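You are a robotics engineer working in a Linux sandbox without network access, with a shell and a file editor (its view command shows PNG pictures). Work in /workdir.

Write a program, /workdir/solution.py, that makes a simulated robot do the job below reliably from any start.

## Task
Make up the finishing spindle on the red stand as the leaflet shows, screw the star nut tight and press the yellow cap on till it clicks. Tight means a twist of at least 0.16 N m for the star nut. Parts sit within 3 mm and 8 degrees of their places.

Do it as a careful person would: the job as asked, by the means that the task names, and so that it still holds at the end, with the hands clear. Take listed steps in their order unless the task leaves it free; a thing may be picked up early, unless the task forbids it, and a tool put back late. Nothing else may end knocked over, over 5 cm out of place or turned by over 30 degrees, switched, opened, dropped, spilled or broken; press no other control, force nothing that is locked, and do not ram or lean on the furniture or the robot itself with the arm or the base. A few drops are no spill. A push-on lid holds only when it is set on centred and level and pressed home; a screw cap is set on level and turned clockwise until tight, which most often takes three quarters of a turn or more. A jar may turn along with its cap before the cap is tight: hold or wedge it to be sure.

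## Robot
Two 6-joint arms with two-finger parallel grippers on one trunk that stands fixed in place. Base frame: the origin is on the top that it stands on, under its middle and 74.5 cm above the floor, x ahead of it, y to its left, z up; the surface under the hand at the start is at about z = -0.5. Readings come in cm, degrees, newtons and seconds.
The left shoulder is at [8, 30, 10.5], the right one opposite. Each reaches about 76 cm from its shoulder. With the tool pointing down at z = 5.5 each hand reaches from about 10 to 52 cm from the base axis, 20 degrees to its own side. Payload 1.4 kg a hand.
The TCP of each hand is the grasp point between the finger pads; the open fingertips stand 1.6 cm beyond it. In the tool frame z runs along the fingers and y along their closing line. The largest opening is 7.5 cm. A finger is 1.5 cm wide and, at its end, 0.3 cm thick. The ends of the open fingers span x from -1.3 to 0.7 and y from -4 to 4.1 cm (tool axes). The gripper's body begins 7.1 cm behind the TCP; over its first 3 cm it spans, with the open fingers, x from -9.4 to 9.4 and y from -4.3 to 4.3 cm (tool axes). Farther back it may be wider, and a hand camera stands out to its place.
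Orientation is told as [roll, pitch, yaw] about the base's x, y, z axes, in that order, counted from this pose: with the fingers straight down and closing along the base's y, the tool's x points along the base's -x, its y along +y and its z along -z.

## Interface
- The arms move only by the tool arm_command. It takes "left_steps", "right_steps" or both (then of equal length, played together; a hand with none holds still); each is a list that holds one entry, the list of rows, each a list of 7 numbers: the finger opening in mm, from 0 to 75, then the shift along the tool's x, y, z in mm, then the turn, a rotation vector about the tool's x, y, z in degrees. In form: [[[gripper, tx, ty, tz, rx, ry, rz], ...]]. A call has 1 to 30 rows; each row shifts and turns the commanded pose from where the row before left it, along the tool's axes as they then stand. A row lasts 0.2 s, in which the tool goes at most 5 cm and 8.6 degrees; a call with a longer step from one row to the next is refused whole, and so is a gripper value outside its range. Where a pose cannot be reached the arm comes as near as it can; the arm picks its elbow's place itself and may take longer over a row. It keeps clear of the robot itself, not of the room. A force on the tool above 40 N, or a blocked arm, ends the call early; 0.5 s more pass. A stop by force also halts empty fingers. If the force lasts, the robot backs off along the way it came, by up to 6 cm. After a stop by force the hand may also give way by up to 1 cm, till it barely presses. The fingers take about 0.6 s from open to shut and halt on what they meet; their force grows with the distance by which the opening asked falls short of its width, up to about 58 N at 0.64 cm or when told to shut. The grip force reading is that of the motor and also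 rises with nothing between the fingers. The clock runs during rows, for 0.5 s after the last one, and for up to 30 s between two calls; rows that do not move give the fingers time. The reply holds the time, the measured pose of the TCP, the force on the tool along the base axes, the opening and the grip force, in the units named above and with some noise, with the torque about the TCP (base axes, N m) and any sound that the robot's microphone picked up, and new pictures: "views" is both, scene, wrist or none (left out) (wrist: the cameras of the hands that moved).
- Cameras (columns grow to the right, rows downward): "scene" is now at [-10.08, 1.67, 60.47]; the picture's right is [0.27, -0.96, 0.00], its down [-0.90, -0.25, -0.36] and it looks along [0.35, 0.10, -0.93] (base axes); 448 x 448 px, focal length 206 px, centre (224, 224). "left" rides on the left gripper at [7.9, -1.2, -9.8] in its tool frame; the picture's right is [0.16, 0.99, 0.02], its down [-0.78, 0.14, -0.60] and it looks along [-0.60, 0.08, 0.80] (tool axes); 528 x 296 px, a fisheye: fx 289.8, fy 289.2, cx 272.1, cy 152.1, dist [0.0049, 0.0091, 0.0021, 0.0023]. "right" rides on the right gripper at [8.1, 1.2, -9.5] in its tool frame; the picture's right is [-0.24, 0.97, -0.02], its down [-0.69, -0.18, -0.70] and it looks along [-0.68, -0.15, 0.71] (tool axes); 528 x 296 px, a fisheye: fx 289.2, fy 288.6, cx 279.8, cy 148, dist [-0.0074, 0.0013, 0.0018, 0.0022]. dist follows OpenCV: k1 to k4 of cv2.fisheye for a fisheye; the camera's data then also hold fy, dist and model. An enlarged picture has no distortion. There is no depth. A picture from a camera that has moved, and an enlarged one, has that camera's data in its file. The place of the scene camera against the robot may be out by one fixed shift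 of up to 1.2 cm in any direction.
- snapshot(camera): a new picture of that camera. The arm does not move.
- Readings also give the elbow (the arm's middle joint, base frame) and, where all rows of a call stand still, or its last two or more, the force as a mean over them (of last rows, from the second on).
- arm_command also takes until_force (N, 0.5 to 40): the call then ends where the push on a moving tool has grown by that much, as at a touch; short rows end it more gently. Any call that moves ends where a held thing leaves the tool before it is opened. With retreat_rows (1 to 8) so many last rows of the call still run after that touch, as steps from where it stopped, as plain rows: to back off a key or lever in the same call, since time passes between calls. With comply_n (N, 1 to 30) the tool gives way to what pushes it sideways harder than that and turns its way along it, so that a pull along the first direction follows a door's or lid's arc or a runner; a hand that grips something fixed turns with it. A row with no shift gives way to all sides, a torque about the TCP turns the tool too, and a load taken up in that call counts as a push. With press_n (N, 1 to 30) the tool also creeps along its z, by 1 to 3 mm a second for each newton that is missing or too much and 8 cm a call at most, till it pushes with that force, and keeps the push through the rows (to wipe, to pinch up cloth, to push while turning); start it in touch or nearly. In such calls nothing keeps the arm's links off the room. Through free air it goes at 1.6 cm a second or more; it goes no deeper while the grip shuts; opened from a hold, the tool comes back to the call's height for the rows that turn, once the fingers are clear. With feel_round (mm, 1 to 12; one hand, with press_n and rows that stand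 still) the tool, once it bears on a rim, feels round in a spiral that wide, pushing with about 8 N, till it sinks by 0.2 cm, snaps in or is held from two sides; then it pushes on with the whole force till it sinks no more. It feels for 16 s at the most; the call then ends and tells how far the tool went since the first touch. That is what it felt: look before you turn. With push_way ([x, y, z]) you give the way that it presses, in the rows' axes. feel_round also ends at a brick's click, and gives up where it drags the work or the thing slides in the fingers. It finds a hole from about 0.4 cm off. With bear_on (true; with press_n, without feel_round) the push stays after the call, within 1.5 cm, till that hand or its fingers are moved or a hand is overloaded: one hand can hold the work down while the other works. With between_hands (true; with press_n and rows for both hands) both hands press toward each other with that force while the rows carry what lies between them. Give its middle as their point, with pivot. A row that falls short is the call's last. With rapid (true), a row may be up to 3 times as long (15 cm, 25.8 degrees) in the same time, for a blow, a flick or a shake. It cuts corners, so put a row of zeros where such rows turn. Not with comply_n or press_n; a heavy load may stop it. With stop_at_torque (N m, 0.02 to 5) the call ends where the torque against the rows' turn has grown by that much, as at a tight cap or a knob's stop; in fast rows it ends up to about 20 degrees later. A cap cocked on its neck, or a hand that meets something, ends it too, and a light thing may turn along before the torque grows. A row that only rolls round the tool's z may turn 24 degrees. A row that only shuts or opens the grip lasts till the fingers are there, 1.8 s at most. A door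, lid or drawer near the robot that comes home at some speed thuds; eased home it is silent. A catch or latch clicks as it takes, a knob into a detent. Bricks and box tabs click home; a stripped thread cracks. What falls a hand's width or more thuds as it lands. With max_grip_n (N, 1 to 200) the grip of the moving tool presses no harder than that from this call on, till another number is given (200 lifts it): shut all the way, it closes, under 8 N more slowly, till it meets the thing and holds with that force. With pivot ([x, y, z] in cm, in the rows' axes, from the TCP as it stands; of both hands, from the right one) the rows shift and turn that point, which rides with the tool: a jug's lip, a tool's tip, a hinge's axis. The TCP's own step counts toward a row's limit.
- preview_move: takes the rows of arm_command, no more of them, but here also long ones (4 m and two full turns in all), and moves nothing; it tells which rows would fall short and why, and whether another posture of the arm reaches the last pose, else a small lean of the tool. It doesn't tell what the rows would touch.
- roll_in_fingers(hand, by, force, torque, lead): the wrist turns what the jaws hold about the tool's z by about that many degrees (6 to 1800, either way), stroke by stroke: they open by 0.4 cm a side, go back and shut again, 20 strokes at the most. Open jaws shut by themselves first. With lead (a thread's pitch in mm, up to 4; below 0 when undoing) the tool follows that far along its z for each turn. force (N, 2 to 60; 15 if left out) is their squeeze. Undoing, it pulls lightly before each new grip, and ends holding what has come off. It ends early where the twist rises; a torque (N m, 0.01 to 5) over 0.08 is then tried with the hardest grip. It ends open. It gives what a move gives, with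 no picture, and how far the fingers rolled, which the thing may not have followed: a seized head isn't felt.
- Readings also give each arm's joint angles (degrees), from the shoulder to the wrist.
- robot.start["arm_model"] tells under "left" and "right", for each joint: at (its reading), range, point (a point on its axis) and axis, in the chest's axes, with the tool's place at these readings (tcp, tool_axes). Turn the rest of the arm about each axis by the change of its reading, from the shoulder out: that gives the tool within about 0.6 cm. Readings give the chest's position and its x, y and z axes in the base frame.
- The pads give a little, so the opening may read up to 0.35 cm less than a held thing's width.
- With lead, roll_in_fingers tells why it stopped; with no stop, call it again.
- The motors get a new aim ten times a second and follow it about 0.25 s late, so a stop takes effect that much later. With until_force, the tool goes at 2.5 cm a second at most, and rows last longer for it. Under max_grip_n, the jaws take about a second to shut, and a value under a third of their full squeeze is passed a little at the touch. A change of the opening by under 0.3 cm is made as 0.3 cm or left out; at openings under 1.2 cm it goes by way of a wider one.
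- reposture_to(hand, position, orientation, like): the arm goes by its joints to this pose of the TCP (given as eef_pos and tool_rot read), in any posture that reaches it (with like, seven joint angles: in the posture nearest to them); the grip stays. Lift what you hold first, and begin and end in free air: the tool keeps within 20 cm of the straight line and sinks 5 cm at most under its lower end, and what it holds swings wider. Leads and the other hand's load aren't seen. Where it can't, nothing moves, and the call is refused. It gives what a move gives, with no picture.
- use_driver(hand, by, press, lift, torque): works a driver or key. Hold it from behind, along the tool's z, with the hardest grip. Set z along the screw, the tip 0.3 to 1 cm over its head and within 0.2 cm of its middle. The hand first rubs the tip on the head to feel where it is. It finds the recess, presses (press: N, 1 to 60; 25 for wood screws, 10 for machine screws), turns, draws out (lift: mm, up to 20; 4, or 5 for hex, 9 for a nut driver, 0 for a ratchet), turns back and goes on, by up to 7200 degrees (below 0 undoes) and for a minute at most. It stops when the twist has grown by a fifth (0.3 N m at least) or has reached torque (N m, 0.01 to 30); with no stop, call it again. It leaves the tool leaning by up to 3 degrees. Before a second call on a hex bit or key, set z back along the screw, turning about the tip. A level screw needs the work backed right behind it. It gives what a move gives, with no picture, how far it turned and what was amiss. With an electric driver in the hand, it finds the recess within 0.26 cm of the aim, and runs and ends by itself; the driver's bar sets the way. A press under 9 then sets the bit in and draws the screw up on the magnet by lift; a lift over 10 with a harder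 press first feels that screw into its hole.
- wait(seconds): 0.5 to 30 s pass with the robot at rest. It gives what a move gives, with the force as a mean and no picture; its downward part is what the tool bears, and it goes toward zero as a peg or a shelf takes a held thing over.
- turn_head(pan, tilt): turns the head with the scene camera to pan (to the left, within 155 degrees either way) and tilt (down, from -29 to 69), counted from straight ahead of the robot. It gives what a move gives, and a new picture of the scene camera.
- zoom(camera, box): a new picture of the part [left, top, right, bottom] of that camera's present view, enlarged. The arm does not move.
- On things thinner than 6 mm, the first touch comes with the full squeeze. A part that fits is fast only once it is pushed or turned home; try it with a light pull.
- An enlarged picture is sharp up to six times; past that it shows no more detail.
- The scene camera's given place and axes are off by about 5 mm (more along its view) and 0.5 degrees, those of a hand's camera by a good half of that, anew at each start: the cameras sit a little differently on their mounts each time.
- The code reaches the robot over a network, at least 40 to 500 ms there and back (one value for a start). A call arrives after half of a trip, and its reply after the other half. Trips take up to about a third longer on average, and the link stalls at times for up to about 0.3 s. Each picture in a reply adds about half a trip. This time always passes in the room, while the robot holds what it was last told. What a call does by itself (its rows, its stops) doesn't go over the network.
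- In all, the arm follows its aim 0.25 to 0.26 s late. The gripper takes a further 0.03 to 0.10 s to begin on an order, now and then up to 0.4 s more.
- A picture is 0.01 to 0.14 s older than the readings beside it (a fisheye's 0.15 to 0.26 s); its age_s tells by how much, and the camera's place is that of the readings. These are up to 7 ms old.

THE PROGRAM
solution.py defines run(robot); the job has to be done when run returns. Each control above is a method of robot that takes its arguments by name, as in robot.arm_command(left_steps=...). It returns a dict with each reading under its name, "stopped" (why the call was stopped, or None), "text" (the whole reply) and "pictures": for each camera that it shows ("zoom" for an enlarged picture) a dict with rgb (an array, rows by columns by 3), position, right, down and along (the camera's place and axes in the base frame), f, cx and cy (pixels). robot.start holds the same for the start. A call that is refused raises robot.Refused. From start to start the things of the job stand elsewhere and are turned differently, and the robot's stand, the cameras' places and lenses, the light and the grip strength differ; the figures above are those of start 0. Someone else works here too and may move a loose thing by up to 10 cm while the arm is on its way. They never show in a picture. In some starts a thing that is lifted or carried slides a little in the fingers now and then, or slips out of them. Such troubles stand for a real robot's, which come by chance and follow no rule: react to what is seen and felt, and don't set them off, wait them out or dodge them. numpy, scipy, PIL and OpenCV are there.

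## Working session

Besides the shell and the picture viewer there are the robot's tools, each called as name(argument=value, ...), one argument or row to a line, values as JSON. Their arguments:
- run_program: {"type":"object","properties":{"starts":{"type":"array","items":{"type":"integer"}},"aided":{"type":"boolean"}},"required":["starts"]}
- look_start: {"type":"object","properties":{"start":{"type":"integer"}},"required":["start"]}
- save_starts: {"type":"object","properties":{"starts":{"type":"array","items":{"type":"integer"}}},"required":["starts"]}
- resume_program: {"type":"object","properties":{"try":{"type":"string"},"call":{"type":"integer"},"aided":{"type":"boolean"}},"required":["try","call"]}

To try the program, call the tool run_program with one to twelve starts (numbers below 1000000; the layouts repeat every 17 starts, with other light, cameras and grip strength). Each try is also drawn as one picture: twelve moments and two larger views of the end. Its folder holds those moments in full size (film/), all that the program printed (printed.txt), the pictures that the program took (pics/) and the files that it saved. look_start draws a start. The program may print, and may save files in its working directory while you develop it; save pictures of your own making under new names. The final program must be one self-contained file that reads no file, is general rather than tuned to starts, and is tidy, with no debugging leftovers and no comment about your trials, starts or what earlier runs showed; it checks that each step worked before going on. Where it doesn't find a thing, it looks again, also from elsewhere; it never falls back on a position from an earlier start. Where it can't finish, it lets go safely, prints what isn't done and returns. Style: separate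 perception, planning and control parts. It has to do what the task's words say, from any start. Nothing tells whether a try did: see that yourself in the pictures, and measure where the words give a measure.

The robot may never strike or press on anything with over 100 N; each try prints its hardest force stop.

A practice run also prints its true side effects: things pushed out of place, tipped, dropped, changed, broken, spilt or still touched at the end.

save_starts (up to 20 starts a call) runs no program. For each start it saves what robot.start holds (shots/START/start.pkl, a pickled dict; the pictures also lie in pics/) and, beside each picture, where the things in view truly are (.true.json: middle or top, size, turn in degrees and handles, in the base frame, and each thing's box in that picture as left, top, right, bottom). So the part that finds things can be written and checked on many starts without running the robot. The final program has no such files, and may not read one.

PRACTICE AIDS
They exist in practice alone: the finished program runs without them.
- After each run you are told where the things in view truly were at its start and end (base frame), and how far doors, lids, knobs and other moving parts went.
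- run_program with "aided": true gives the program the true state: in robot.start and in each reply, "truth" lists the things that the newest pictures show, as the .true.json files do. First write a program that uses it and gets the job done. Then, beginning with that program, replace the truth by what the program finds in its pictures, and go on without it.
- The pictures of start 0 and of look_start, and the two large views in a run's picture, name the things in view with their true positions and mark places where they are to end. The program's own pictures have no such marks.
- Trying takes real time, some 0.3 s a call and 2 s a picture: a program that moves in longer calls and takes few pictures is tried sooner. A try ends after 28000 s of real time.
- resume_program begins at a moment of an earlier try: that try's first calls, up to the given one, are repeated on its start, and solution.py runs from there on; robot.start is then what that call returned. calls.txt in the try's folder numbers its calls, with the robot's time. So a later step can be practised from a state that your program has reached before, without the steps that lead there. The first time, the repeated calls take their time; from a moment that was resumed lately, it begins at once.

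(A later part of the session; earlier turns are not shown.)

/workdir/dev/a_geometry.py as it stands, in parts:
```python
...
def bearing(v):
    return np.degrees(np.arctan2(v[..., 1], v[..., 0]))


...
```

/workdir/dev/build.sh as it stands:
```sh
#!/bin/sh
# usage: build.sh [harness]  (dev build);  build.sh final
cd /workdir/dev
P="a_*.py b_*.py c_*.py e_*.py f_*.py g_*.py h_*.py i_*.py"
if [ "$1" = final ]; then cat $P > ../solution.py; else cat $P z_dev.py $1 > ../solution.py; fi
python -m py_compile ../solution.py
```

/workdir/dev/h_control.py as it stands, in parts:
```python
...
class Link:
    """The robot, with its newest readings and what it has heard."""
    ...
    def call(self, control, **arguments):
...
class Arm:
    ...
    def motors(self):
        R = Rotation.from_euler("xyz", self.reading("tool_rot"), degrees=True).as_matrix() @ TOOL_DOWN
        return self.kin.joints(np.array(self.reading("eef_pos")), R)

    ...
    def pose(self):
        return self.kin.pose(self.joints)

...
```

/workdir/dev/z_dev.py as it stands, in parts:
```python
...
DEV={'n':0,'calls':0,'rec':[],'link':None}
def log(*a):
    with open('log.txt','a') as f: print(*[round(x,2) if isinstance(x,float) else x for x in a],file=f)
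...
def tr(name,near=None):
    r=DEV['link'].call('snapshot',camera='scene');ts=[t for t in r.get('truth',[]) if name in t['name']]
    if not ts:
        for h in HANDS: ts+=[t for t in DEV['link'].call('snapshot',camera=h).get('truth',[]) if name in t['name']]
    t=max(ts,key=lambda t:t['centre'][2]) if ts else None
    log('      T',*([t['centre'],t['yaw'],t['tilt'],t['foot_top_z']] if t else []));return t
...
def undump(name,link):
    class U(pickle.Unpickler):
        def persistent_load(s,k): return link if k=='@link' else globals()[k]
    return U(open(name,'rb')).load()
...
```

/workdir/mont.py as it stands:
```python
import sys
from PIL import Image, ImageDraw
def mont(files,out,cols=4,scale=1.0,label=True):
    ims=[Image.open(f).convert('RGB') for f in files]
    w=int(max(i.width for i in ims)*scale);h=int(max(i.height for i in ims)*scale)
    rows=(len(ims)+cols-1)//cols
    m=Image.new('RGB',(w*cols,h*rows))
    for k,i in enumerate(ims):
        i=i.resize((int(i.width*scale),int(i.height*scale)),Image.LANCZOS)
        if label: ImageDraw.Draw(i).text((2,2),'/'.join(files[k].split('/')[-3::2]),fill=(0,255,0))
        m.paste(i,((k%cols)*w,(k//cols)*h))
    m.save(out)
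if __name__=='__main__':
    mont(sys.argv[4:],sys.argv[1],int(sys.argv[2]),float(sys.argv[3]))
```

resume_program(
  try="015_start6",
  call=149,
  aided=true,
)

```text
start 6: the program ran to its end; ended at 295 s after 29 calls; force stops 1, the hardest at 48 N; side effects: spindle brush is still touched; picture: runs/016_start6/film.png
truly, at the start (base frame, cm): spindle flange middle [21.7, -0.1, -0.4], turned 127.0 degrees; scouring drum middle [11.0, 15.1, 1.1], turned -63.0 degrees; short spacer middle [32.7, 30.9, -0.1], turned -92.0 degrees; bristle wheel middle [43.6, -54.9, 1.1], turned 56.0 degrees; long spacer middle [30.1, 12.2, 0.3], turned 30.0 degrees; calico mop middle [48.4, -33.1, 1.1], turned 177.0 degrees; spindle flange middle [37.7, -13.8, -0.4], turned 129.0 degrees; star nut middle [29.7, 21.7, 0.2], turned 102.0 degrees; thread cap middle [42.6, -19.9, 0.2], turned -67.0 degrees; spindle leaflet middle [56.1, -4.6, 11.5], turned -91.0 degrees; sandal footbed middle [21.0, 62.7, 2.0], turned -16.0 degrees; burnishing wax tin middle [68.2, -61.1, 2.0], turned -153.0 degrees; sole cement tin middle [79.3, 48.4, 4.6], turned 80.0 degrees
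truly, at the end (base frame, cm): scouring drum middle [24.6, -11.6, 4.9], turned -86.0 degrees; short spacer middle [24.6, -11.6, 7.5], turned -174.0 degrees; bristle wheel middle [24.6, -11.4, 20.1], turned 146.0 degrees; long spacer middle [30.1, 12.2, 0.3], turned 30.0 degrees; calico mop middle [48.4, -33.1, 1.1], turned 177.0 degrees; spindle flange middle [37.7, -13.8, -0.4], turned 129.0 degrees; star nut middle [29.7, 21.7, 0.2], turned 102.0 degrees; thread cap middle [42.6, -19.9, 0.2], turned -67.0 degrees; spindle leaflet middle [56.1, -4.6, 11.5], turned -91.0 degrees; sandal footbed middle [21.0, 62.7, 2.0], turned -16.0 degrees
```

```bash
cd /workdir; cat runs/016_start6/log.txt | cut -c1-260
```

```text
  r move #150 t248 [ 41.93 -54.83  10.36] miss [ 0.03  0.1  -1.02] g 6.58 lag [-0.63 -1.45 -1.53  1.36 -1.07 -0.94] 0--+00
===== bristle wheel
CHECKPOINT 150
[(np.float64(2.7), 42, -49, 'right')] 0.55
(np.float64(1.7983852308646913), np.float64(48.92191816740139)) (np.float64(1.7983852308646913), 24.0, np.float64(0.5))
  r swing #152 t251 [ 48.09 -51.12   9.88] miss [0.21 0.05 0.3 ] g 6.58 lag [ 0.21  1.12 -1.14 -1.53  0.92  0.91] ++--++
    sight 1 #153 off [-1.21 -0.76 -0.05] lean [0.96 0.44] yaw 86.6 (0.6) sup 0.66
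    cal [ 24.03 -11.89  -0.1    4.24] 0.992 [ 0.47 -0.4  -0.47  2.45  2.87  3.63  1.43 -0.4   0.62]
  r move #154 t254 [ 50.09 -55.36   5.13] miss [-0.06 -0.01 -0.08] g 6.58 lag [-0.39  1.15 -1.32 -1.43 -0.82 -0.83] -+----
    sight 2 #155 off [-0.   -0.08 -0.2 ] lean [0.91 0.42] yaw 85.8 (-1.1) sup 0.56
    cal [ 23.92 -11.86  -0.07   4.24] 0.990 [ 0.7  -0.37 -0.52  2.53  2.89  3.77  1.22 -0.35  0.6 ]
  r move #156 t256 [ 50.36 -55.26   4.03] miss [ 0.11 -0.04  0.19] g 6.58 lag [-0.32  1.35  0.73 -1.1   0.57 -0.68] -++-00
  r settle #157 t257 [ 50.22 -55.21   3.81] miss [-0.03  0.01 -0.03] g 6.58 lag [ 0.27  1.36 -1.34  1.29  1.09 -0.71] ++-++0
  r move #158 t258 [ 50.28 -55.34   3.32] miss [ 0.03 -0.11  0.18] g 6.58 lag [ 0.32  1.22  1.5  -1.93  0.94 -0.71] 0++-+0
  r grip #159 t260 [ 50.31 -55.36   3.19] miss [ 0.06 -0.13  0.06] g 4.23 lag [ 0.23  1.22  0.98 -1.06  0.65 -0.62] 0++-+0
  r move #160 t262 [ 49.49 -54.93   4.63] miss [-0.75  0.3  -1.5 ] g 4.23 lag [ 0.18 -2.52 -2.03  0.31  0.61 -0.63] 0--+00
    sight 3 #161 off [ 0.17 -0.21 -0.1 ] lean [ 3.21 -1.08] yaw 82.6 (-3.1) sup 0.52
    held tilt 42.5 twist 12.0 tip [-0.49 -0.01  2.42] roll 0.3
  r swing #164 t273 [12.96 -6.78 29.67] miss [-0.17 -0.56  0.42] g 4.23 lag [ 0.15 -1.22  0.72 -0.1   1.22  0.79] +-++++
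    sight 4 #165 off [-0.01  0.06  0.02] lean [ 2.14 -0.68] yaw 4.4 (0.2) sup 0.68
    cal [ 23.92 -11.86  -0.06   4.25] 0.990 [ 0.71 -0.34 -0.56  2.62  2.92  3.79  1.22 -0.37  0.58]
  r move #166 t276 [ 23.12 -12.78  28.24] miss [-0.09 -0.04 -0.54] g 4.23 lag [-0.77  0.   -1.42 -2.73 -1.43 -1.04] -+----
    sight 5 #167 off [0.01 0.01 0.  ] lean [1.5 1.7] yaw -178.7 (-2.8) sup 0.44
    held tilt 42.4 twist 9.3 tip [-0.5  -0.01  2.42] roll 0.3
  r move #168 t278 [ 23.14 -12.92  27.5 ] miss [-0.12 -0.14  0.01] g 4.23 lag [-0.57 -0.88  0.58 -2.93 -1.2  -0.91] --+---
  r settle #173 t284 [ 23.29 -12.95  27.38] miss [ 0.03 -0.18 -0.11] g 4.23 lag [-0.53 -1.05 -1.68 -2.96  0.51  0.17] ----+-
  r move #174 t285 [ 23.33 -12.82  25.8 ] miss [ 0.07 -0.05  0.02] g 4.23 lag [-0.76 -0.7   0.25 -2.52 -0.12  0.12] --+-+0
  r move #175 t288 [ 22.96 -12.91  22.63] miss [-0.3  -0.14  1.85] g 4.23 lag [-0.61  1.35  2.13 -3.29  0.64 -0.01] 0-+-00
  r move #176 t291 [ 22.91 -13.08  22.31] miss [-0.22 -0.12  1.97] g 4.23 lag [-0.31  0.76  2.42 -3.23 -0.8   0.87] --+--+
    < 177 arm_command stops so far: 1, the hardest at 48 N stopped in row 13 (right hand): the force on the tool passed its limit at 48 N (the readings are from after the stop); the commanded pose is now the measured one
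    < 178 reposture_to stops so far: 1, the hardest at 48 N
Traceback (most recent call last):
  File "solution.py", line 1319, in run
    f.stack();f.park();tr(k.name)
    ~~~~~~~^^
  File "solution.py", line 1240, in stack
    self.lower(tip, azimuth, seat + gap, pivot)
    ~~~~~~~~~~^^^^^^^^^^^^^^^^^^^^^^^^^^^^^^^^^
  File "solution.py", line 1227, in lower
    self.arm.move(self.arm.grasp.at(tip + depth * UP, azimuth, pivot), 0.7, free=False)
    ~~~~~~~~~~~~~^^^^^^^^^^^^^^^^^^^^^^^^^^^^^^^^^^^^^^^^^^^^^^^^^^^^^^^^^^^^^^^^^^^^^^
  File "solution.py", line 1257, in w
    def w(*a,**k): return fn(orig,*a,**k)
                          ~~^^^^^^^^^^^^^
  File "solution.py", line 1271, in _
    r=o(s,*a,**k);show(s,_n);return r
  File "solution.py", line 1067, in move
    self.follow(self.kin.along(self.aim.steps_to(target, speed, 3 * speed)), **options)
    ~~~~~~~~~~~^^^^^^^^^^^^^^^^^^^^^^^^^^^^^^^^^^^^^^^^^^^^^^^^^^^^^^^^^^^^^^^^^^^^^^^^
  File "solution.py", line 1058, in follow
    self.send(orders + orders[-1:] * 2)
    ~~~~~~~~~^^^^^^^^^^^^^^^^^^^^^^^^^^
  File "solution.py", line 1035, in send
    raise Trouble(f"the {self.hand} arm was stopped: {reply['stopped']}")
<run_path>.Trouble: the right arm was stopped: stopped in row 13 (right hand): the force on the tool passed its limit at 48 N (the readings are from after the stop); the commanded pose is now the measured one

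CHECKPOINT 178
```

View /workdir/runs/016_start6/film.png

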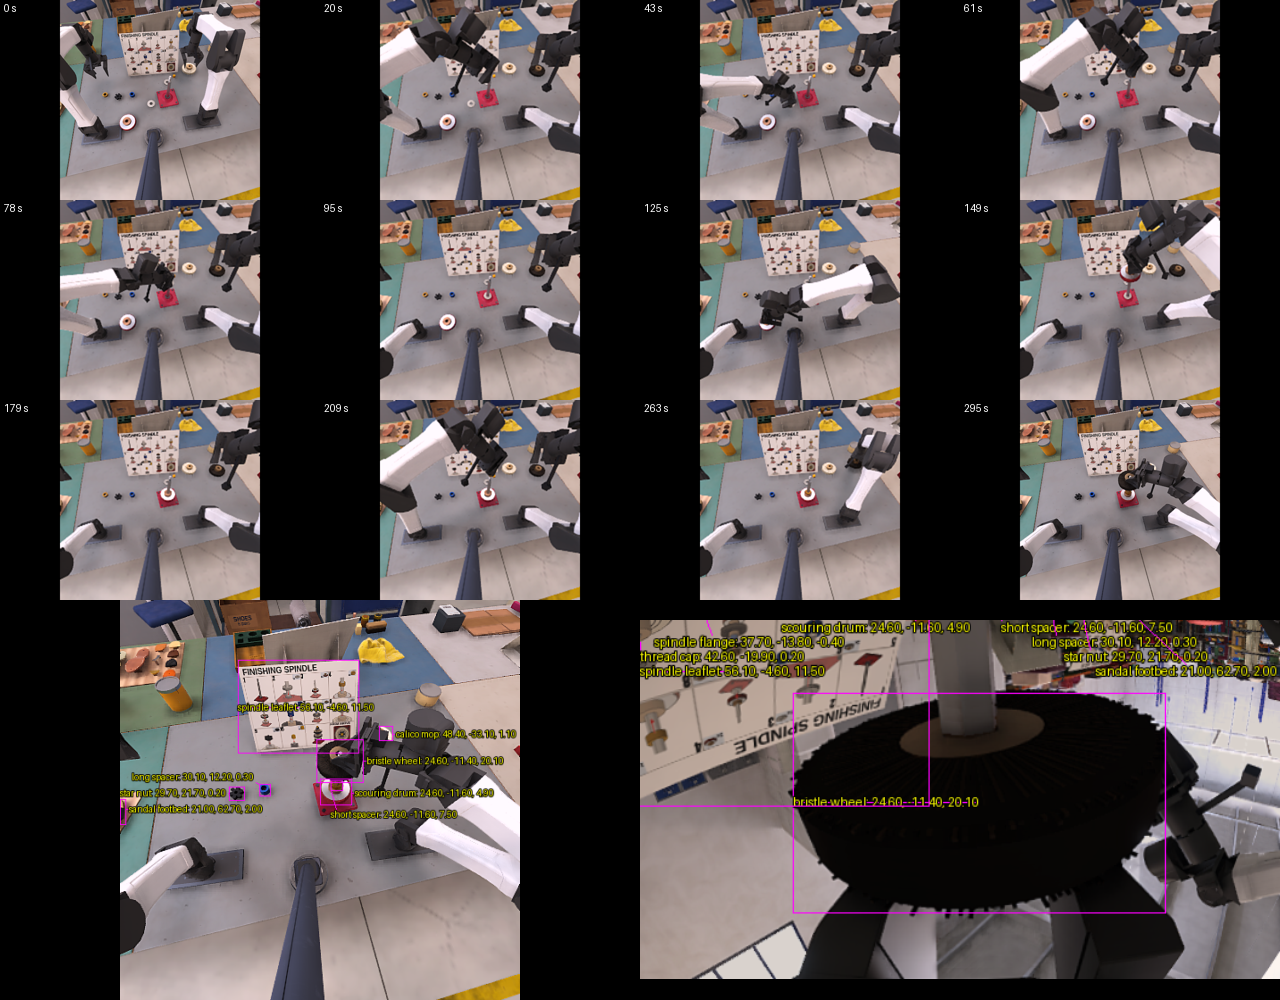

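```bash
cd /workdir; python mont.py pics/m.png 3 1 runs/016_start6/s00[1-5].jpg; ls runs/016_start6 runs/016_start6/pics | head -40
```

```text
runs/016_start6:
calls.txt
ck150.pkl
ck178.pkl
film
film.png
log.txt
pics
printed.txt
s001.jpg
s002.jpg
s003.jpg
s004.jpg
s005.jpg
sights.pkl
solution.py

runs/016_start6/pics:
181_zoom.json
181_zoom.png
186_zoom.json
186_zoom.png
188_zoom.json
188_zoom.png
194_zoom.json
194_zoom.png
199_zoom.json
199_zoom.png
201_zoom.json
201_zoom.png
```

View /workdir/pics/m.png

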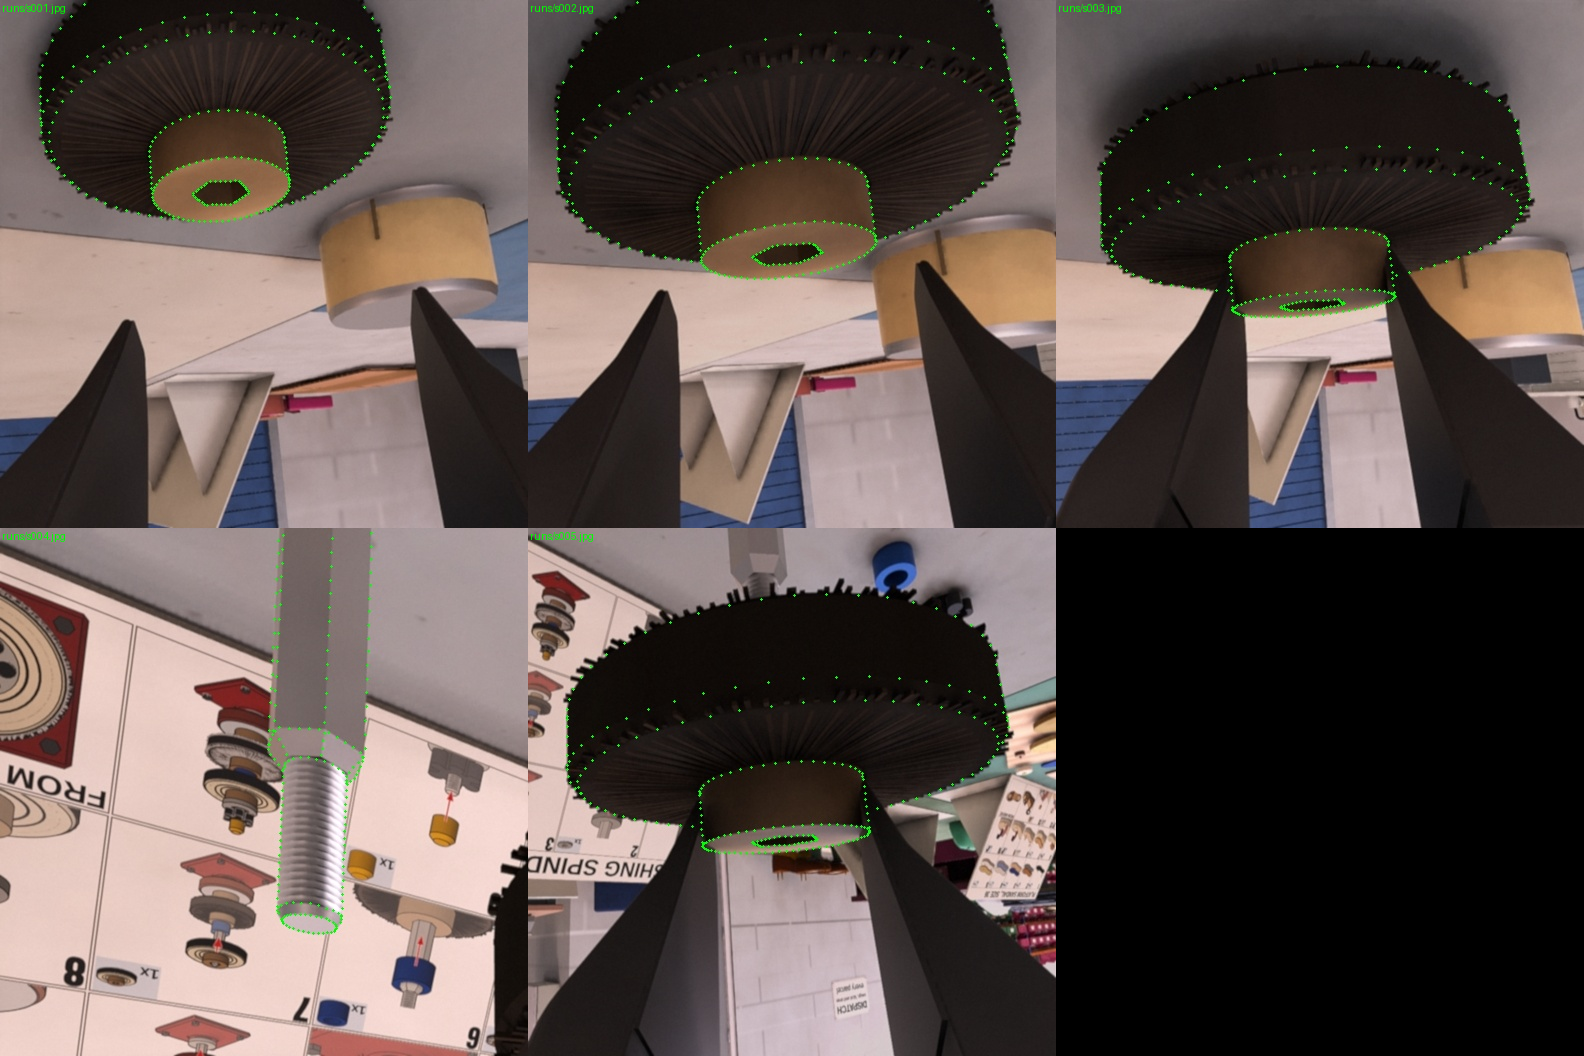

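```bash
cd /workdir/dev; cat > x4.py <<'EOF'
def run(robot):
    link=Link(robot);DEV['link']=link
    tr('bristle');r=robot.start
    F=undump('/workdir/runs/016_start6/ck178.pkl',link);a=F[1].arm
    log(a.pose.p,bearing(a.pose.R[:,1])-90,bearing(a.kin.pose(a.motors()).R[:,1])-90,a.motors())
    log([t for t in link.call('snapshot',camera='scene')['truth'] if 'bristle' in t['name'] or 'drum' in t['name']])
EOF
./build.sh x4.py
```

```text
(no output)
```

resume_program(
  try="016_start6",
  call=174,
  aided=true,
)

```text
start 6: the program ran to its end; ended at 282 s after 2 calls; force stops 0; side effects: none; picture: runs/017_start6/film.png
truly, at the start (base frame, cm): spindle flange middle [21.7, -0.1, -0.4], turned 127.0 degrees; scouring drum middle [11.0, 15.1, 1.1], turned -63.0 degrees; short spacer middle [32.7, 30.9, -0.1], turned -92.0 degrees; bristle wheel middle [43.6, -54.9, 1.1], turned 56.0 degrees; long spacer middle [30.1, 12.2, 0.3], turned 30.0 degrees; calico mop middle [48.4, -33.1, 1.1], turned 177.0 degrees; spindle flange middle [37.7, -13.8, -0.4], turned 129.0 degrees; star nut middle [29.7, 21.7, 0.2], turned 102.0 degrees; thread cap middle [42.6, -19.9, 0.2], turned -67.0 degrees; spindle leaflet middle [56.1, -4.6, 11.5], turned -91.0 degrees; sandal footbed middle [21.0, 62.7, 2.0], turned -16.0 degrees; burnishing wax tin middle [68.2, -61.1, 2.0], turned -153.0 degrees; sole cement tin middle [79.3, 48.4, 4.6], turned 80.0 degrees
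truly, at the end (base frame, cm): scouring drum middle [24.6, -11.6, 4.9], turned -86.0 degrees; short spacer middle [24.6, -11.6, 7.5], turned -174.0 degrees; bristle wheel middle [50.5, -55.1, 1.1], turned 43.0 degrees; long spacer middle [30.1, 12.2, 0.3], turned 30.0 degrees; calico mop middle [48.4, -33.1, 1.1], turned 177.0 degrees; spindle flange middle [37.7, -13.8, -0.4], turned 129.0 degrees; star nut middle [29.7, 21.7, 0.2], turned 102.0 degrees; thread cap middle [42.6, -19.9, 0.2], turned -67.0 degrees; burnishing wax tin middle [68.2, -61.1, 2.0], turned -153.0 degrees; sandal footbed middle [21.0, 62.7, 2.0], turned -16.0 degrees; spindle leaflet middle [56.1, -4.6, 11.5], turned -91.0 degrees
```

```bash
cd /workdir; cat runs/017_start6/log.txt; head -3 runs/016_start6/calls.txt; tail -32 runs/016_start6/calls.txt | head -8
```

```text
      T [50.5, -55.1, 1.1] 43.0 0 [-0.8, 3.0]
[ 47.06 -47.77  11.98] -7.09 -3.23 [-27.39   9.94 103.27  21.75 -15.67 -18.82]
[{'name': 'scouring drum', 'centre': [24.6, -11.6, 4.9], 'size': [9.9, 9.9, 3.8], 'yaw': -86.0, 'tilt': 0, 'foot_top_z': [3.0, 6.8]}, {'name': 'bristle wheel', 'centre': [50.5, -55.1, 1.1], 'size': [11.9, 11.9, 3.8], 'yaw': 43.0, 'tilt': 0, 'foot_top_z': [-0.8, 3.0]}]
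1 0.9 s reposture_to
2 6.3 s arm_command
3 7.2 s reposture_to
147 242.4 s zoom
148 245.4 s arm_command
149 245.6 s zoom
150 247.7 s arm_command
151 249.2 s reposture_to
152 251.0 s arm_command
153 251.2 s zoom
154 254.2 s arm_command
```

```bash
cd /workdir; tail -32 runs/016_start6/calls.txt | tr '\n' ';'; echo; tail -30 runs/017_start6/calls.txt | tr '\n' ';'; cat runs/017_start6/printed.txt
```

```text
147 242.4 s zoom;148 245.4 s arm_command;149 245.6 s zoom;150 247.7 s arm_command;151 249.2 s reposture_to;152 251.0 s arm_command;153 251.2 s zoom;154 254.2 s arm_command;155 254.4 s zoom;156 255.9 s arm_command;157 256.9 s arm_command;158 258.4 s arm_command;159 259.8 s arm_command;160 261.7 s arm_command;161 261.8 s zoom;162 263.0 s reposture_to;163 270.0 s arm_command;164 273.2 s arm_command;165 273.4 s zoom;166 276.5 s arm_command;167 276.6 s zoom;168 278.3 s arm_command;169 279.4 s arm_command;170 280.4 s arm_command;171 281.5 s arm_command;172 282.5 s arm_command;173 283.7 s arm_command;174 285.3 s arm_command;175 288.0 s arm_command;176 291.0 s arm_command;177 294.2 s arm_command;178 295.0 s reposture_to;
147 242.4 s zoom;148 245.4 s arm_command;149 245.6 s zoom;150 247.7 s arm_command;151 249.2 s reposture_to;152 251.0 s arm_command;153 251.2 s zoom;154 254.2 s arm_command;155 254.4 s zoom;156 255.9 s arm_command;157 256.9 s arm_command;158 258.4 s arm_command;159 259.8 s arm_command;160 261.7 s arm_command;161 261.8 s zoom;162 263.0 s reposture_to;163 266.1 s arm_command;164 269.4 s arm_command;165 269.5 s zoom;166 272.6 s arm_command;167 272.7 s zoom;168 274.4 s arm_command;169 275.5 s arm_command;170 276.5 s arm_command;171 277.6 s arm_command;172 278.6 s arm_command;173 279.7 s arm_command;174 281.4 s arm_command;175 281.5 s snapshot;176 281.7 s snapshot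;
```

View /workdir/runs/017_start6/film.png

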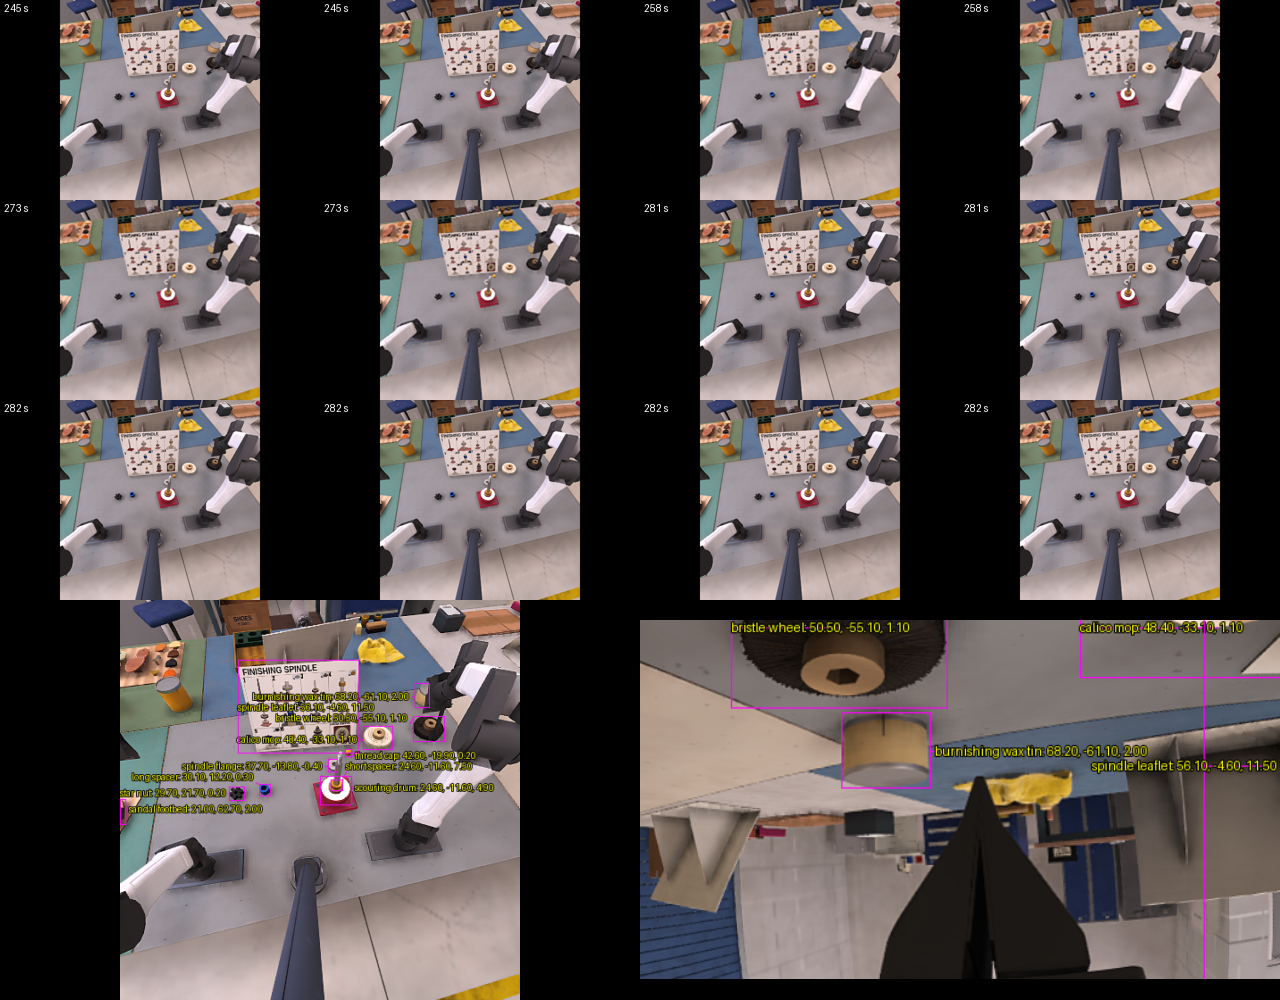

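```bash
cd /workdir; grep -n -A32 "===== scouring" runs/015_start6/log.txt | grep -v cal | cut -c1-170 | tail -22;  grep -n "held\| T " runs/015_start6/log.txt; grep -n -i "grip\|twist\| T \|====" runs/013_start6/log.txt | cut -c1-150 | head -70
```

```text
60-    < 57 preview_move every row is in reach
61-True
62-  r swing #59 t101 [ 21.52 -15.45  27.78] miss [ 0.21  0.16 -0.18] g 7.5 lag [ 0.2   0.29  0.87 -1.21  0.3  -0.43] +++-++
63-    sight 12 #60 off [-0.53  1.76  0.51] lean [0.13 0.27] yaw 8.0 (2.9) sup 0.68
65-  r swing #62 t104 [ 21.86 -16.01  26.16] miss [-0.23  0.12  0.05] g 7.5 lag [-0.67  0.29  1.1  -1.52 -1.25 -0.86] -++---
66-    sight 13 #63 off [-0.08 -0.21  0.23] lean [-1.83 -0.52] yaw 4.1 (-1.0) sup 0.62
68-  r swing #65 t109 [19.74 -8.29 25.76] miss [-0.04  0.16 -0.33] g 7.5 lag [ 0.17 -0.49  0.79 -1.31  0.97  0.96] +-+-++
69-    sight 14 #66 off [ 0.22 -0.03  0.01] lean [ 1.1  -0.47] yaw 5.2 (0.6) sup 0.69
71-  r swing #68 t115 [ 25.13 -19.84  26.  ] miss [-0.14 -0.04 -0.08] g 7.5 lag [-0.45 -0.4   0.68  1.02 -0.93 -0.93] --++--
72-    sight 15 #69 off [-0.12 -0.24 -0.12] lean [-1.35  1.09] yaw 3.5 (-1.3) sup 0.68
74-  r swing #71 t119 [ 20.21 -14.68  26.21] miss [ 0.06 -0.04  0.1 ] g 7.5 lag [ 0.12 -0.51  0.94 -1.48  0.57  0.66] +-+-++
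75-    sight 16 #72 off [ 0.14  0.1  -0.11] lean [ 0.2  -0.72] yaw 3.9 (-0.4) sup 0.61
77-  r swing #74 t125 [10.49  9.06 10.45] miss [0.36 0.02 0.46] g 6.6 lag [ 0.47  0.84  1.14 -1.58  0.12  0.49] +++-++
78-    sight 17 #75 off [0.23 0.82 0.9 ] lean [ 0.33 -2.07] yaw -32.1 (0.9) sup 0.86
80-  r move #76 t128 [10.89 14.43  5.55] miss [ 0.09 -0.19 -0.01] g 6.6 lag [-0.38  1.2  -1.63 -1.38 -1.21 -0.68] -+---0
81-    sight 18 #77 off [ 0.18 -0.13 -0.18] lean [ 0.14 -0.36] yaw -33.3 (-1.3) sup 0.81
83-  r move #78 t130 [10.71 14.21  3.74] miss [-0.19 -0.22 -0.28] g 6.6 lag [-0.55  1.22  0.58 -1.19 -1.06 -0.83] -++---
84-  r settle #82 t135 [10.9  14.43  4.01] miss [-0.01  0.01 -0.02] g 6.6 lag [0.59 1.11 1.19 0.94 1.16 0.19] +++++-
85-  r move #83 t136 [10.94 14.35  3.29] miss [ 0.04 -0.08 -0.03] g 6.6 lag [ 0.57  1.11  1.23 -1.46  0.99  0.31] +++-0-
86-  r grip #84 t138 [10.94 14.38  3.31] miss [ 0.04 -0.05 -0.01] g 4.2 lag [ 0.57  1.11  1.21 -1.34  0.99  0.31] +++-0-
87-  r move #85 t140 [10.93 14.2   5.24] miss [ 0.03 -0.23 -1.09] g 4.2 lag [ 0.47 -1.7  -1.59  1.18  0.71  0.43] +--+00
88-    sight 19 #86 off [-0.02  0.06  0.01] lean [-0.02  0.99] yaw -34.2 (-1.0) sup 0.74
36:    held tilt 37.9 twist -20.9 tip [-0.29 -0.01  0.12] roll -0.4
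44:    held tilt 37.8 twist -20.9 tip [-0.33 -0.02  0.14] roll -0.5
55:      T [24.6, -11.6, 2.6] 148.0 0 [2.2, 3.0]
89:    held tilt 41.6 twist 2.4 tip [-0.24 -0.02  2.35] roll -0.4
95:    held tilt 41.6 twist 1.8 tip [-0.23 -0.01  2.34] roll -0.4
106:      T [24.6, -11.6, 4.9] -86.0 0 [3.0, 6.8]
125:    held tilt 38.5 twist 26.3 tip [-0.13 -0.01  0.2 ] roll -0.9
133:    held tilt 38.5 twist 26.3 tip [-0.13 -0.01  0.2 ] roll -0.9
144:      T [24.6, -11.6, 7.5] -174.0 0 [6.8, 8.1]
1:===== flange
2:hover t 12.3 [ 37.36 -14.01   5.45] F [0.2 0.8 3.9] M [ 0.02  0.15 -0.07] g 7.5 0.1 err [-0.34 -0.21 -0.1 ] lag [ 0.06  1.01  0.7  -2.44  0.74 -0.78
4:near t 14.0 [ 38.15 -13.19   3.06] F [ 0.6 -1.6  4.2] M [-0.1   0.12  0.13] g 7.5 0.1 err [ 0.28 -0.22  0.13] lag [ 0.54  0.92  1.07 -2.61  0.7   0.
6:low t 15.4 [ 37.71 -12.75   2.29] F [ 0.6 -2.8  4.3] M [-0.05  0.16  0.15] g 7.5 0.1 err [0.16 0.14 0.14] lag [ 0.6   1.06  0.88 -1.8   0.96  0.89] 
7:  settle t 16.2 [ 37.68 -12.76   2.25] F [-6.  -5.6 -1. ] M [ 0.08 -0.07  0.17] g 7.5 0.0 err [0.13 0.13 0.1 ] lag [ 0.59  1.06 -1.6   1.63  1.07  0
8:  settle t 17.3 [ 37.63 -12.84   2.19] F [-4.4 -4.1 -0.8] M [ 0.13 -0.05  0.12] g 7.5 0.0 err [0.08 0.05 0.04] lag [ 0.58  0.74 -0.97  0.97  1.    0
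9:down t 18.3 [ 37.59 -12.83   1.72] F [ 0.5 -0.9  4.4] M [-0.07  0.15  0.04] g 7.5 0.0 err [0.04 0.06 0.27] lag [ 0.47  1.16  0.98 -1.97  0.8   0.23]
10:shut t 20.0 [ 37.71 -12.8    1.65] F [-1.3 -1.1  3.9] M [-0.06  0.11  0.04] g 4.84 30.9 err [0.16 0.09 0.2 ] lag [ 0.47  1.    0.73 -1.16  0.69  0.
11:lift t 21.6 [ 37.46 -13.01   6.85] F [ 1.3 -1.3 -6.3] M [ 0.11 -0.09  0.07] g 4.84 30.2 err [-0.09 -0.12 -0.6 ] lag [ 0.58 -1.33 -1.87  1.92  0.76 
14:over t 27.9 [ 25.07 -10.39  27.2 ] F [-1.2  2.2  2.4] M [ 0.13 -0.14 -0.14] g 4.84 31.0 err [-0.01  0.2  -0.2 ] lag [-0.41  0.45  0.56  0.75 -0.76 
16:over t 29.3 [ 24.91 -10.72  26.22] F [1.6 4.7 5.4] M [-0.15 -0.02 -0.02] g 4.84 30.7 err [-0.06 -0.14 -0.48] lag [-0.54 -1.19  0.7  -2.84 -1.15  0.
20:low t 31.1 [ 24.94 -10.6   25.66] F [1.9 4.  5.5] M [-0.19  0.01  0.  ] g 4.84 30.6 err [0.07 0.07 0.21] lag [-0.52 -0.86  0.62 -2.3  -1.11  0.6 ] 
21:  settle t 31.9 [ 24.9  -10.62  25.59] F [-4.  -2.3 -7.8] M [ 0.06 -0.18 -0.03] g 4.84 30.5 err [0.03 0.05 0.14] lag [-0.43  0.75 -1.95  1.18 -0.86
22:  settle t 32.8 [ 24.78 -10.63  25.43] F [-2.4 -3.2 -8. ] M [ 0.08 -0.1   0.09] g 4.84 30.6 err [-0.09  0.04 -0.02] lag [ 0.22  0.74 -1.94  1.08  0
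23:z -8 t 36.0 [ 24.73 -10.57  16.43] F [3.7 2.  4.2] M [-0.05  0.1   0.14] g 4.84 30.6 err [-0.19 -0.15 -0.22] lag [ 0.1  -1.32  0.92 -3.32  0.61  0.
24:      T [24.6, -11.6, 14.2] 150.0 4 [13.7, 14.8]
25:open t 37.6 [ 25.21 -10.15  17.02] F [3.4 2.9 3.5] M [-0.15  0.08  0.07] g 6.65 0.0 err [0.29 0.27 0.37] lag [ 0.2  -0.76  0.86 -1.43  0.61  0.77] 
26:      T [24.6, -11.6, 2.6] 141.0 0 [2.2, 3.0]
27:out t 39.5 [ 25.22 -10.32  27.28] F [-5.2  0.  -7. ] M [ 0.08 -0.13 -0.07] g 6.65 0.1 err [0.36 0.38 0.63] lag [-0.45  1.29 -1.92  2.91 -0.84 -0.78
28:===== scouring drum
29:hover t 52.5 [10.76 15.19  7.88] F [-1.6  1.1  3.7] M [-0.14  0.15  0.03] g 6.95 0.1 err [-0.24  0.09  0.08] lag [-0.48  1.07  0.72 -2.55  0.52 -0.
31:near t 54.2 [10.75 16.42  6.36] F [-0.5  0.2  3. ] M [-0.12  0.06  0.04] g 6.95 0.1 err [0.8  0.1  0.48] lag [ 0.46  1.38  1.2  -2.81  1.06  0.74] 
33:low t 55.7 [10.05 16.21  5.15] F [1.4 1.  4.3] M [-0.14  0.03  0.06] g 6.95 0.1 err [0.24 0.1  0.08] lag [ 0.72  1.43  1.07 -2.28  0.95  0.54] +++-
34:  settle t 56.5 [ 9.81 16.19  5.25] F [ 0.6 -9.4 -1.1] M [0.13 0.03 0.1 ] g 6.95 0.1 err [0.   0.08 0.18] lag [ 0.7   1.45 -1.51  1.29  0.86  0.33]
35:  settle t 57.5 [ 9.74 16.24  5.24] F [1.9 1.3 4.9] M [-0.16  0.05  0.02] g 6.95 0.0 err [-0.07  0.13  0.17] lag [ 0.6   1.43  1.45 -2.48  0.77  0.
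36:down t 58.5 [ 9.73 16.06  4.62] F [0.8 0.6 4. ] M [-0.23  0.02  0.03] g 6.95 0.0 err [-0.08 -0.05  0.25] lag [ 0.49  1.89  1.31 -2.55  0.68 -0.05] 
37:shut t 60.6 [ 9.76 16.1   4.5 ] F [ 1.  -2.1  2.9] M [-0.04  0.07  0.04] g 4.21 28.5 err [-0.05 -0.01  0.13] lag [ 0.49  1.74  1.15 -2.15  0.58 -0.
38:lift t 62.2 [ 9.75 16.14 10.12] F [ 2.7 -0.6 -5.5] M [0.15 0.09 0.05] g 4.21 29.0 err [-0.06  0.03 -0.25] lag [ 0.5  -1.33 -0.98  0.71  0.73  0.15]
41:side t 69.6 [19.07 -4.6  27.96] F [ 1.2 -5.1 -9.1] M [ 0.14 -0.03  0.17] g 4.21 28.8 err [-0.    0.68 -1.13] lag [ 0.23 -0.09  0.19  0.09  1.56  1.
43:side t 72.2 [ 30.56 -16.62  29.04] F [-4.7  1.4 -8.8] M [ 0.06 -0.14 -0.16] g 4.21 28.9 err [-0.04 -0.24 -0.05] lag [-0.48 -0.03  0.23 -0.22 -1.96 
45:over t 74.4 [ 24.37 -10.46  28.04] F [ 4.4 -0.8  6. ] M [-0.18  0.02  0.01] g 4.21 29.1 err [-0.27 -0.04 -0.38] lag [ 0.42 -1.44  2.46 -3.22 -1.36 
48:low t 75.9 [ 24.61 -10.59  27.08] F [0.7 3.9 6.1] M [-0.14  0.13 -0.13] g 4.21 28.7 err [ 0.03 -0.02  0.02] lag [-0.44 -1.59  2.68 -3.43 -1.32 -1.1
49:z -2 t 77.6 [25.06 -9.92 26.54] F [ 0.9 -1.6 10.4] M [-0.21  0.19  0.01] g 4.24 29.6 err [0.45 0.47 2.27] lag [ 0.31  0.44  3.77 -0.48  1.55  0.31]
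50:      T [25.1, -10.8, 23.8] -90.0 10 [20.8, 26.9]
51:z -3.5 t 79.0 [25.49 -9.18 25.5 ] F [ 2.9  0.9 10.4] M [-0.22  0.16 -0.06] g 4.24 29.3 err [0.87 1.11 2.73] lag [ 0.13  0.2   3.82  1.43  1.96 -0.2
52:      T [25.3, -10.4, 23.4] -87.0 31 [18.3, 28.4]
53:z -5 t 80.5 [25.3  -9.39 24.29] F [ 0.5 -1.  12.1] M [-0.26  0.14 -0.04] g 4.21 28.9 err [0.66 0.8  3.02] lag [ 0.14  1.08  3.96  0.63  1.57 -0.24]
54:      T [25.1, -10.7, 22.5] -84.0 39 [16.8, 28.3]
55:z -6 t 81.8 [25.39 -9.3  23.99] F [-1.3 -2.3 13.3] M [-0.17  0.16 -0.08] g 4.21 29.1 err [0.74 0.82 3.71] lag [ 0.28  1.57  4.62  0.66  1.69 -0.25]
56:      T [25.1, -10.7, 22.5] -84.0 39 [16.8, 28.3]
57:open t 83.2 [25.77 -9.1  23.61] F [ 0.2 -2.7  8.9] M [-0.13  0.16 -0.02] g 6.22 0.3 err [1.12 1.02 3.33] lag [ 0.24  1.2   3.76  2.11  1.3  -0.35] 
58:      T [25.1, -10.7, 22.5] -87.0 40 [16.9, 28.2]
59:out t 84.9 [ 24.88 -10.23  28.82] F [-4.1  1.7 -6.9] M [ 0.06 -0.09 -0.15] g 6.22 0.0 err [0.32 0.42 0.56] lag [-0.76  0.16  0.45  1.34 -1.32 -0.84
60:===== short spacer
61:hover t 96.0 [32.15 31.09  5.25] F [-0.5 -0.6  3.5] M [-0.07  0.13  0.03] g 5.59 0.0 err [-0.55  0.19 -0.45] lag [ 0.12  0.82  0.58 -2.39 -0.2   0.
63:near t 97.9 [33.99 31.11  2.84] F [0.5 2.7 3.5] M [-0.15  0.15 -0.02] g 5.59 0.0 err [ 0.27 -0.25  0.32] lag [-0.5   0.96  1.05 -2.46 -1.21  1.  ] 
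65:low t 99.3 [33.65 31.38  1.73] F [-0.2  1.8  4.2] M [-0.17  0.17  0.03] g 5.59 0.0 err [ 0.19 -0.03  0.04] lag [-0.41  0.89  0.88 -1.67 -1.09  1.21
66:  settle t 100.1 [33.34 31.49  1.49] F [-6.1  1.2 -2.2] M [-0.14 -0.12 -0.05] g 5.59 0.1 err [-0.12  0.08 -0.2 ] lag [ 0.19  0.6  -1.17  1.53 -0.73
67:  settle t 101.0 [33.22 31.43  1.53] F [ 1.   0.3 -5.3] M [-0.02 -0.11  0.07] g 5.59 0.0 err [-0.24  0.02 -0.16] lag [ 0.26 -0.9  -1.26  1.04  1.06
68:down t 102.0 [33.46 31.46  1.13] F [-3.6 -0.9  7.1] M [-0.09  0.08  0.05] g 5.59 0.1 err [-0.    0.05  0.14] lag [ 0.19  0.9   1.   -2.    1.09  0.
69:shut t 104.7 [34.05 31.38  1.32] F [ 0.2 -1.4  3.7] M [0.04 0.   0.12] g 0.0 16.3 err [ 0.59 -0.03  0.33] lag [0.16 0.67 0.76 0.07 0.71 0.63] +++-+
70:lift t 106.3 [33.73 31.36  7.15] F [ 1.2  0.  -5.1] M [-0.02 -0.19  0.1 ] g 0.0 15.7 err [ 0.27 -0.05  0.16] lag [ 0.26 -0.48 -1.71  2.27  0.82  0.
73:over t 115.6 [ 24.04 -12.61  26.8 ] F [-2.6  9.8 -9.4] M [0.09 0.11 0.05] g 0.0 15.6 err [-0.03  0.3  -0.23] lag [-0.35  1.71 -2.96 -0.72 -0.02  1.
75:over t 117.4 [ 25.12 -14.52  26.74] F [-3.3 10.7 -8.6] M [-0.18  0.07 -0.02] g 0.0 16.1 err [-0.16  0.04  0.23] lag [-0.25  1.39 -1.8   1.41 -0.9  
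79:low t 119.4 [ 24.94 -15.04  24.12] F [ 4.8 -9.6  7.1] M [ 0.15  0.14 -0.06] g 0.0 15.8 err [-0.11  0.27 -1.2 ] lag [-0.39 -1.62  1.23 -2.63 -1.33  
80:  settle t 120.2 [ 25.14 -15.51  25.31] F [ 4.4 -7.5  5.9] M [ 0.1   0.14 -0.09] g 0.0 15.8 err [ 0.09 -0.2  -0.01] lag [-0.28 -1.66  0.95 -1.85 -0
81:  settle t 121.1 [ 25.38 -15.26  25.34] F [-0.5 -0.6 -6.5] M [-0.1  -0.09  0.03] g 0.0 15.8 err [0.33 0.05 0.02] lag [ 0.5  -1.51 -2.2   2.    0.12
82:  settle t 121.9 [ 25.02 -15.29  25.79] F [-2.6  8.9 -6.3] M [-0.09 -0.11  0.05] g 0.0 15.9 err [-0.03  0.02  0.47] lag [-0.2   1.41 -1.31  1.45  0
83:z -2 t 123.4 [ 25.26 -15.25  22.18] F [ 3.5 -9.9  4.6] M [0.11 0.05 0.11] g 0.0 16.2 err [ 0.1   0.   -0.34] lag [ 0.5  -1.65  0.49 -1.49  0.61  1.
84:      T [31.8, 31.1, -0.1] -85.0 0 [-0.8, 0.6]
85:z -5 t 125.2 [ 25.58 -15.92  21.26] F [ 1.3 -9.4  6.8] M [0.23 0.07 0.12] g 0.0 16.1 err [ 0.31 -0.73  1.73] lag [ 0.69 -0.67  1.42  0.67  0.79  0.
86:      T [31.8, 31.1, -0.1] -85.0 0 [-0.8, 0.6]
87:z -8 t 127.1 [ 26.03 -16.79  20.96] F [ 1.3 -8.3  9.9] M [0.42 0.11 0.12] g 0.0 16.5 err [ 0.64 -1.66  4.43] lag [0.81 0.87 2.23 3.69 0.89 0.54] +0
88:      T [31.8, 31.1, -0.1] -85.0 0 [-0.8, 0.6]
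89:open t 128.8 [ 25.5  -15.8   19.05] F [ 0.8 -2.   3.2] M [-0.11 -0.05  0.07] g 4.75 0.1 err [ 0.11 -0.67  2.52] lag [0.68 0.83 0.69 1.36 0.13 0.59]
90:      T [31.8, 31.1, -0.1] -85.0 0 [-0.8, 0.6]
91:out t 130.6 [ 25.28 -15.55  27.02] F [-2.9  9.3 -7.7] M [-0.14 -0.04 -0.13] g 4.75 0.1 err [ 0.28 -0.21  0.5 ] lag [-0.49  1.72 -1.47  2.72 -1.23 -
92:===== bristle wheel
93:hover t 142.4 [ 43.52 -55.03   8.04] F [0.5 0.8 3.8] M [ 0.05  0.14 -0.08] g 7.02 0.1 err [-0.08 -0.13  0.24] lag [ 0.33  1.38  1.98 -3.42 -0.67 -0
95:near t 144.1 [ 43.54 -55.14   5.39] F [ 0.8 -1.3  3.8] M [ 0.15  0.09 -0.09] g 7.02 0.1 err [-0.24  0.15  0.04] lag [ 0.64  1.86  1.62 -3.79 -0.   
```

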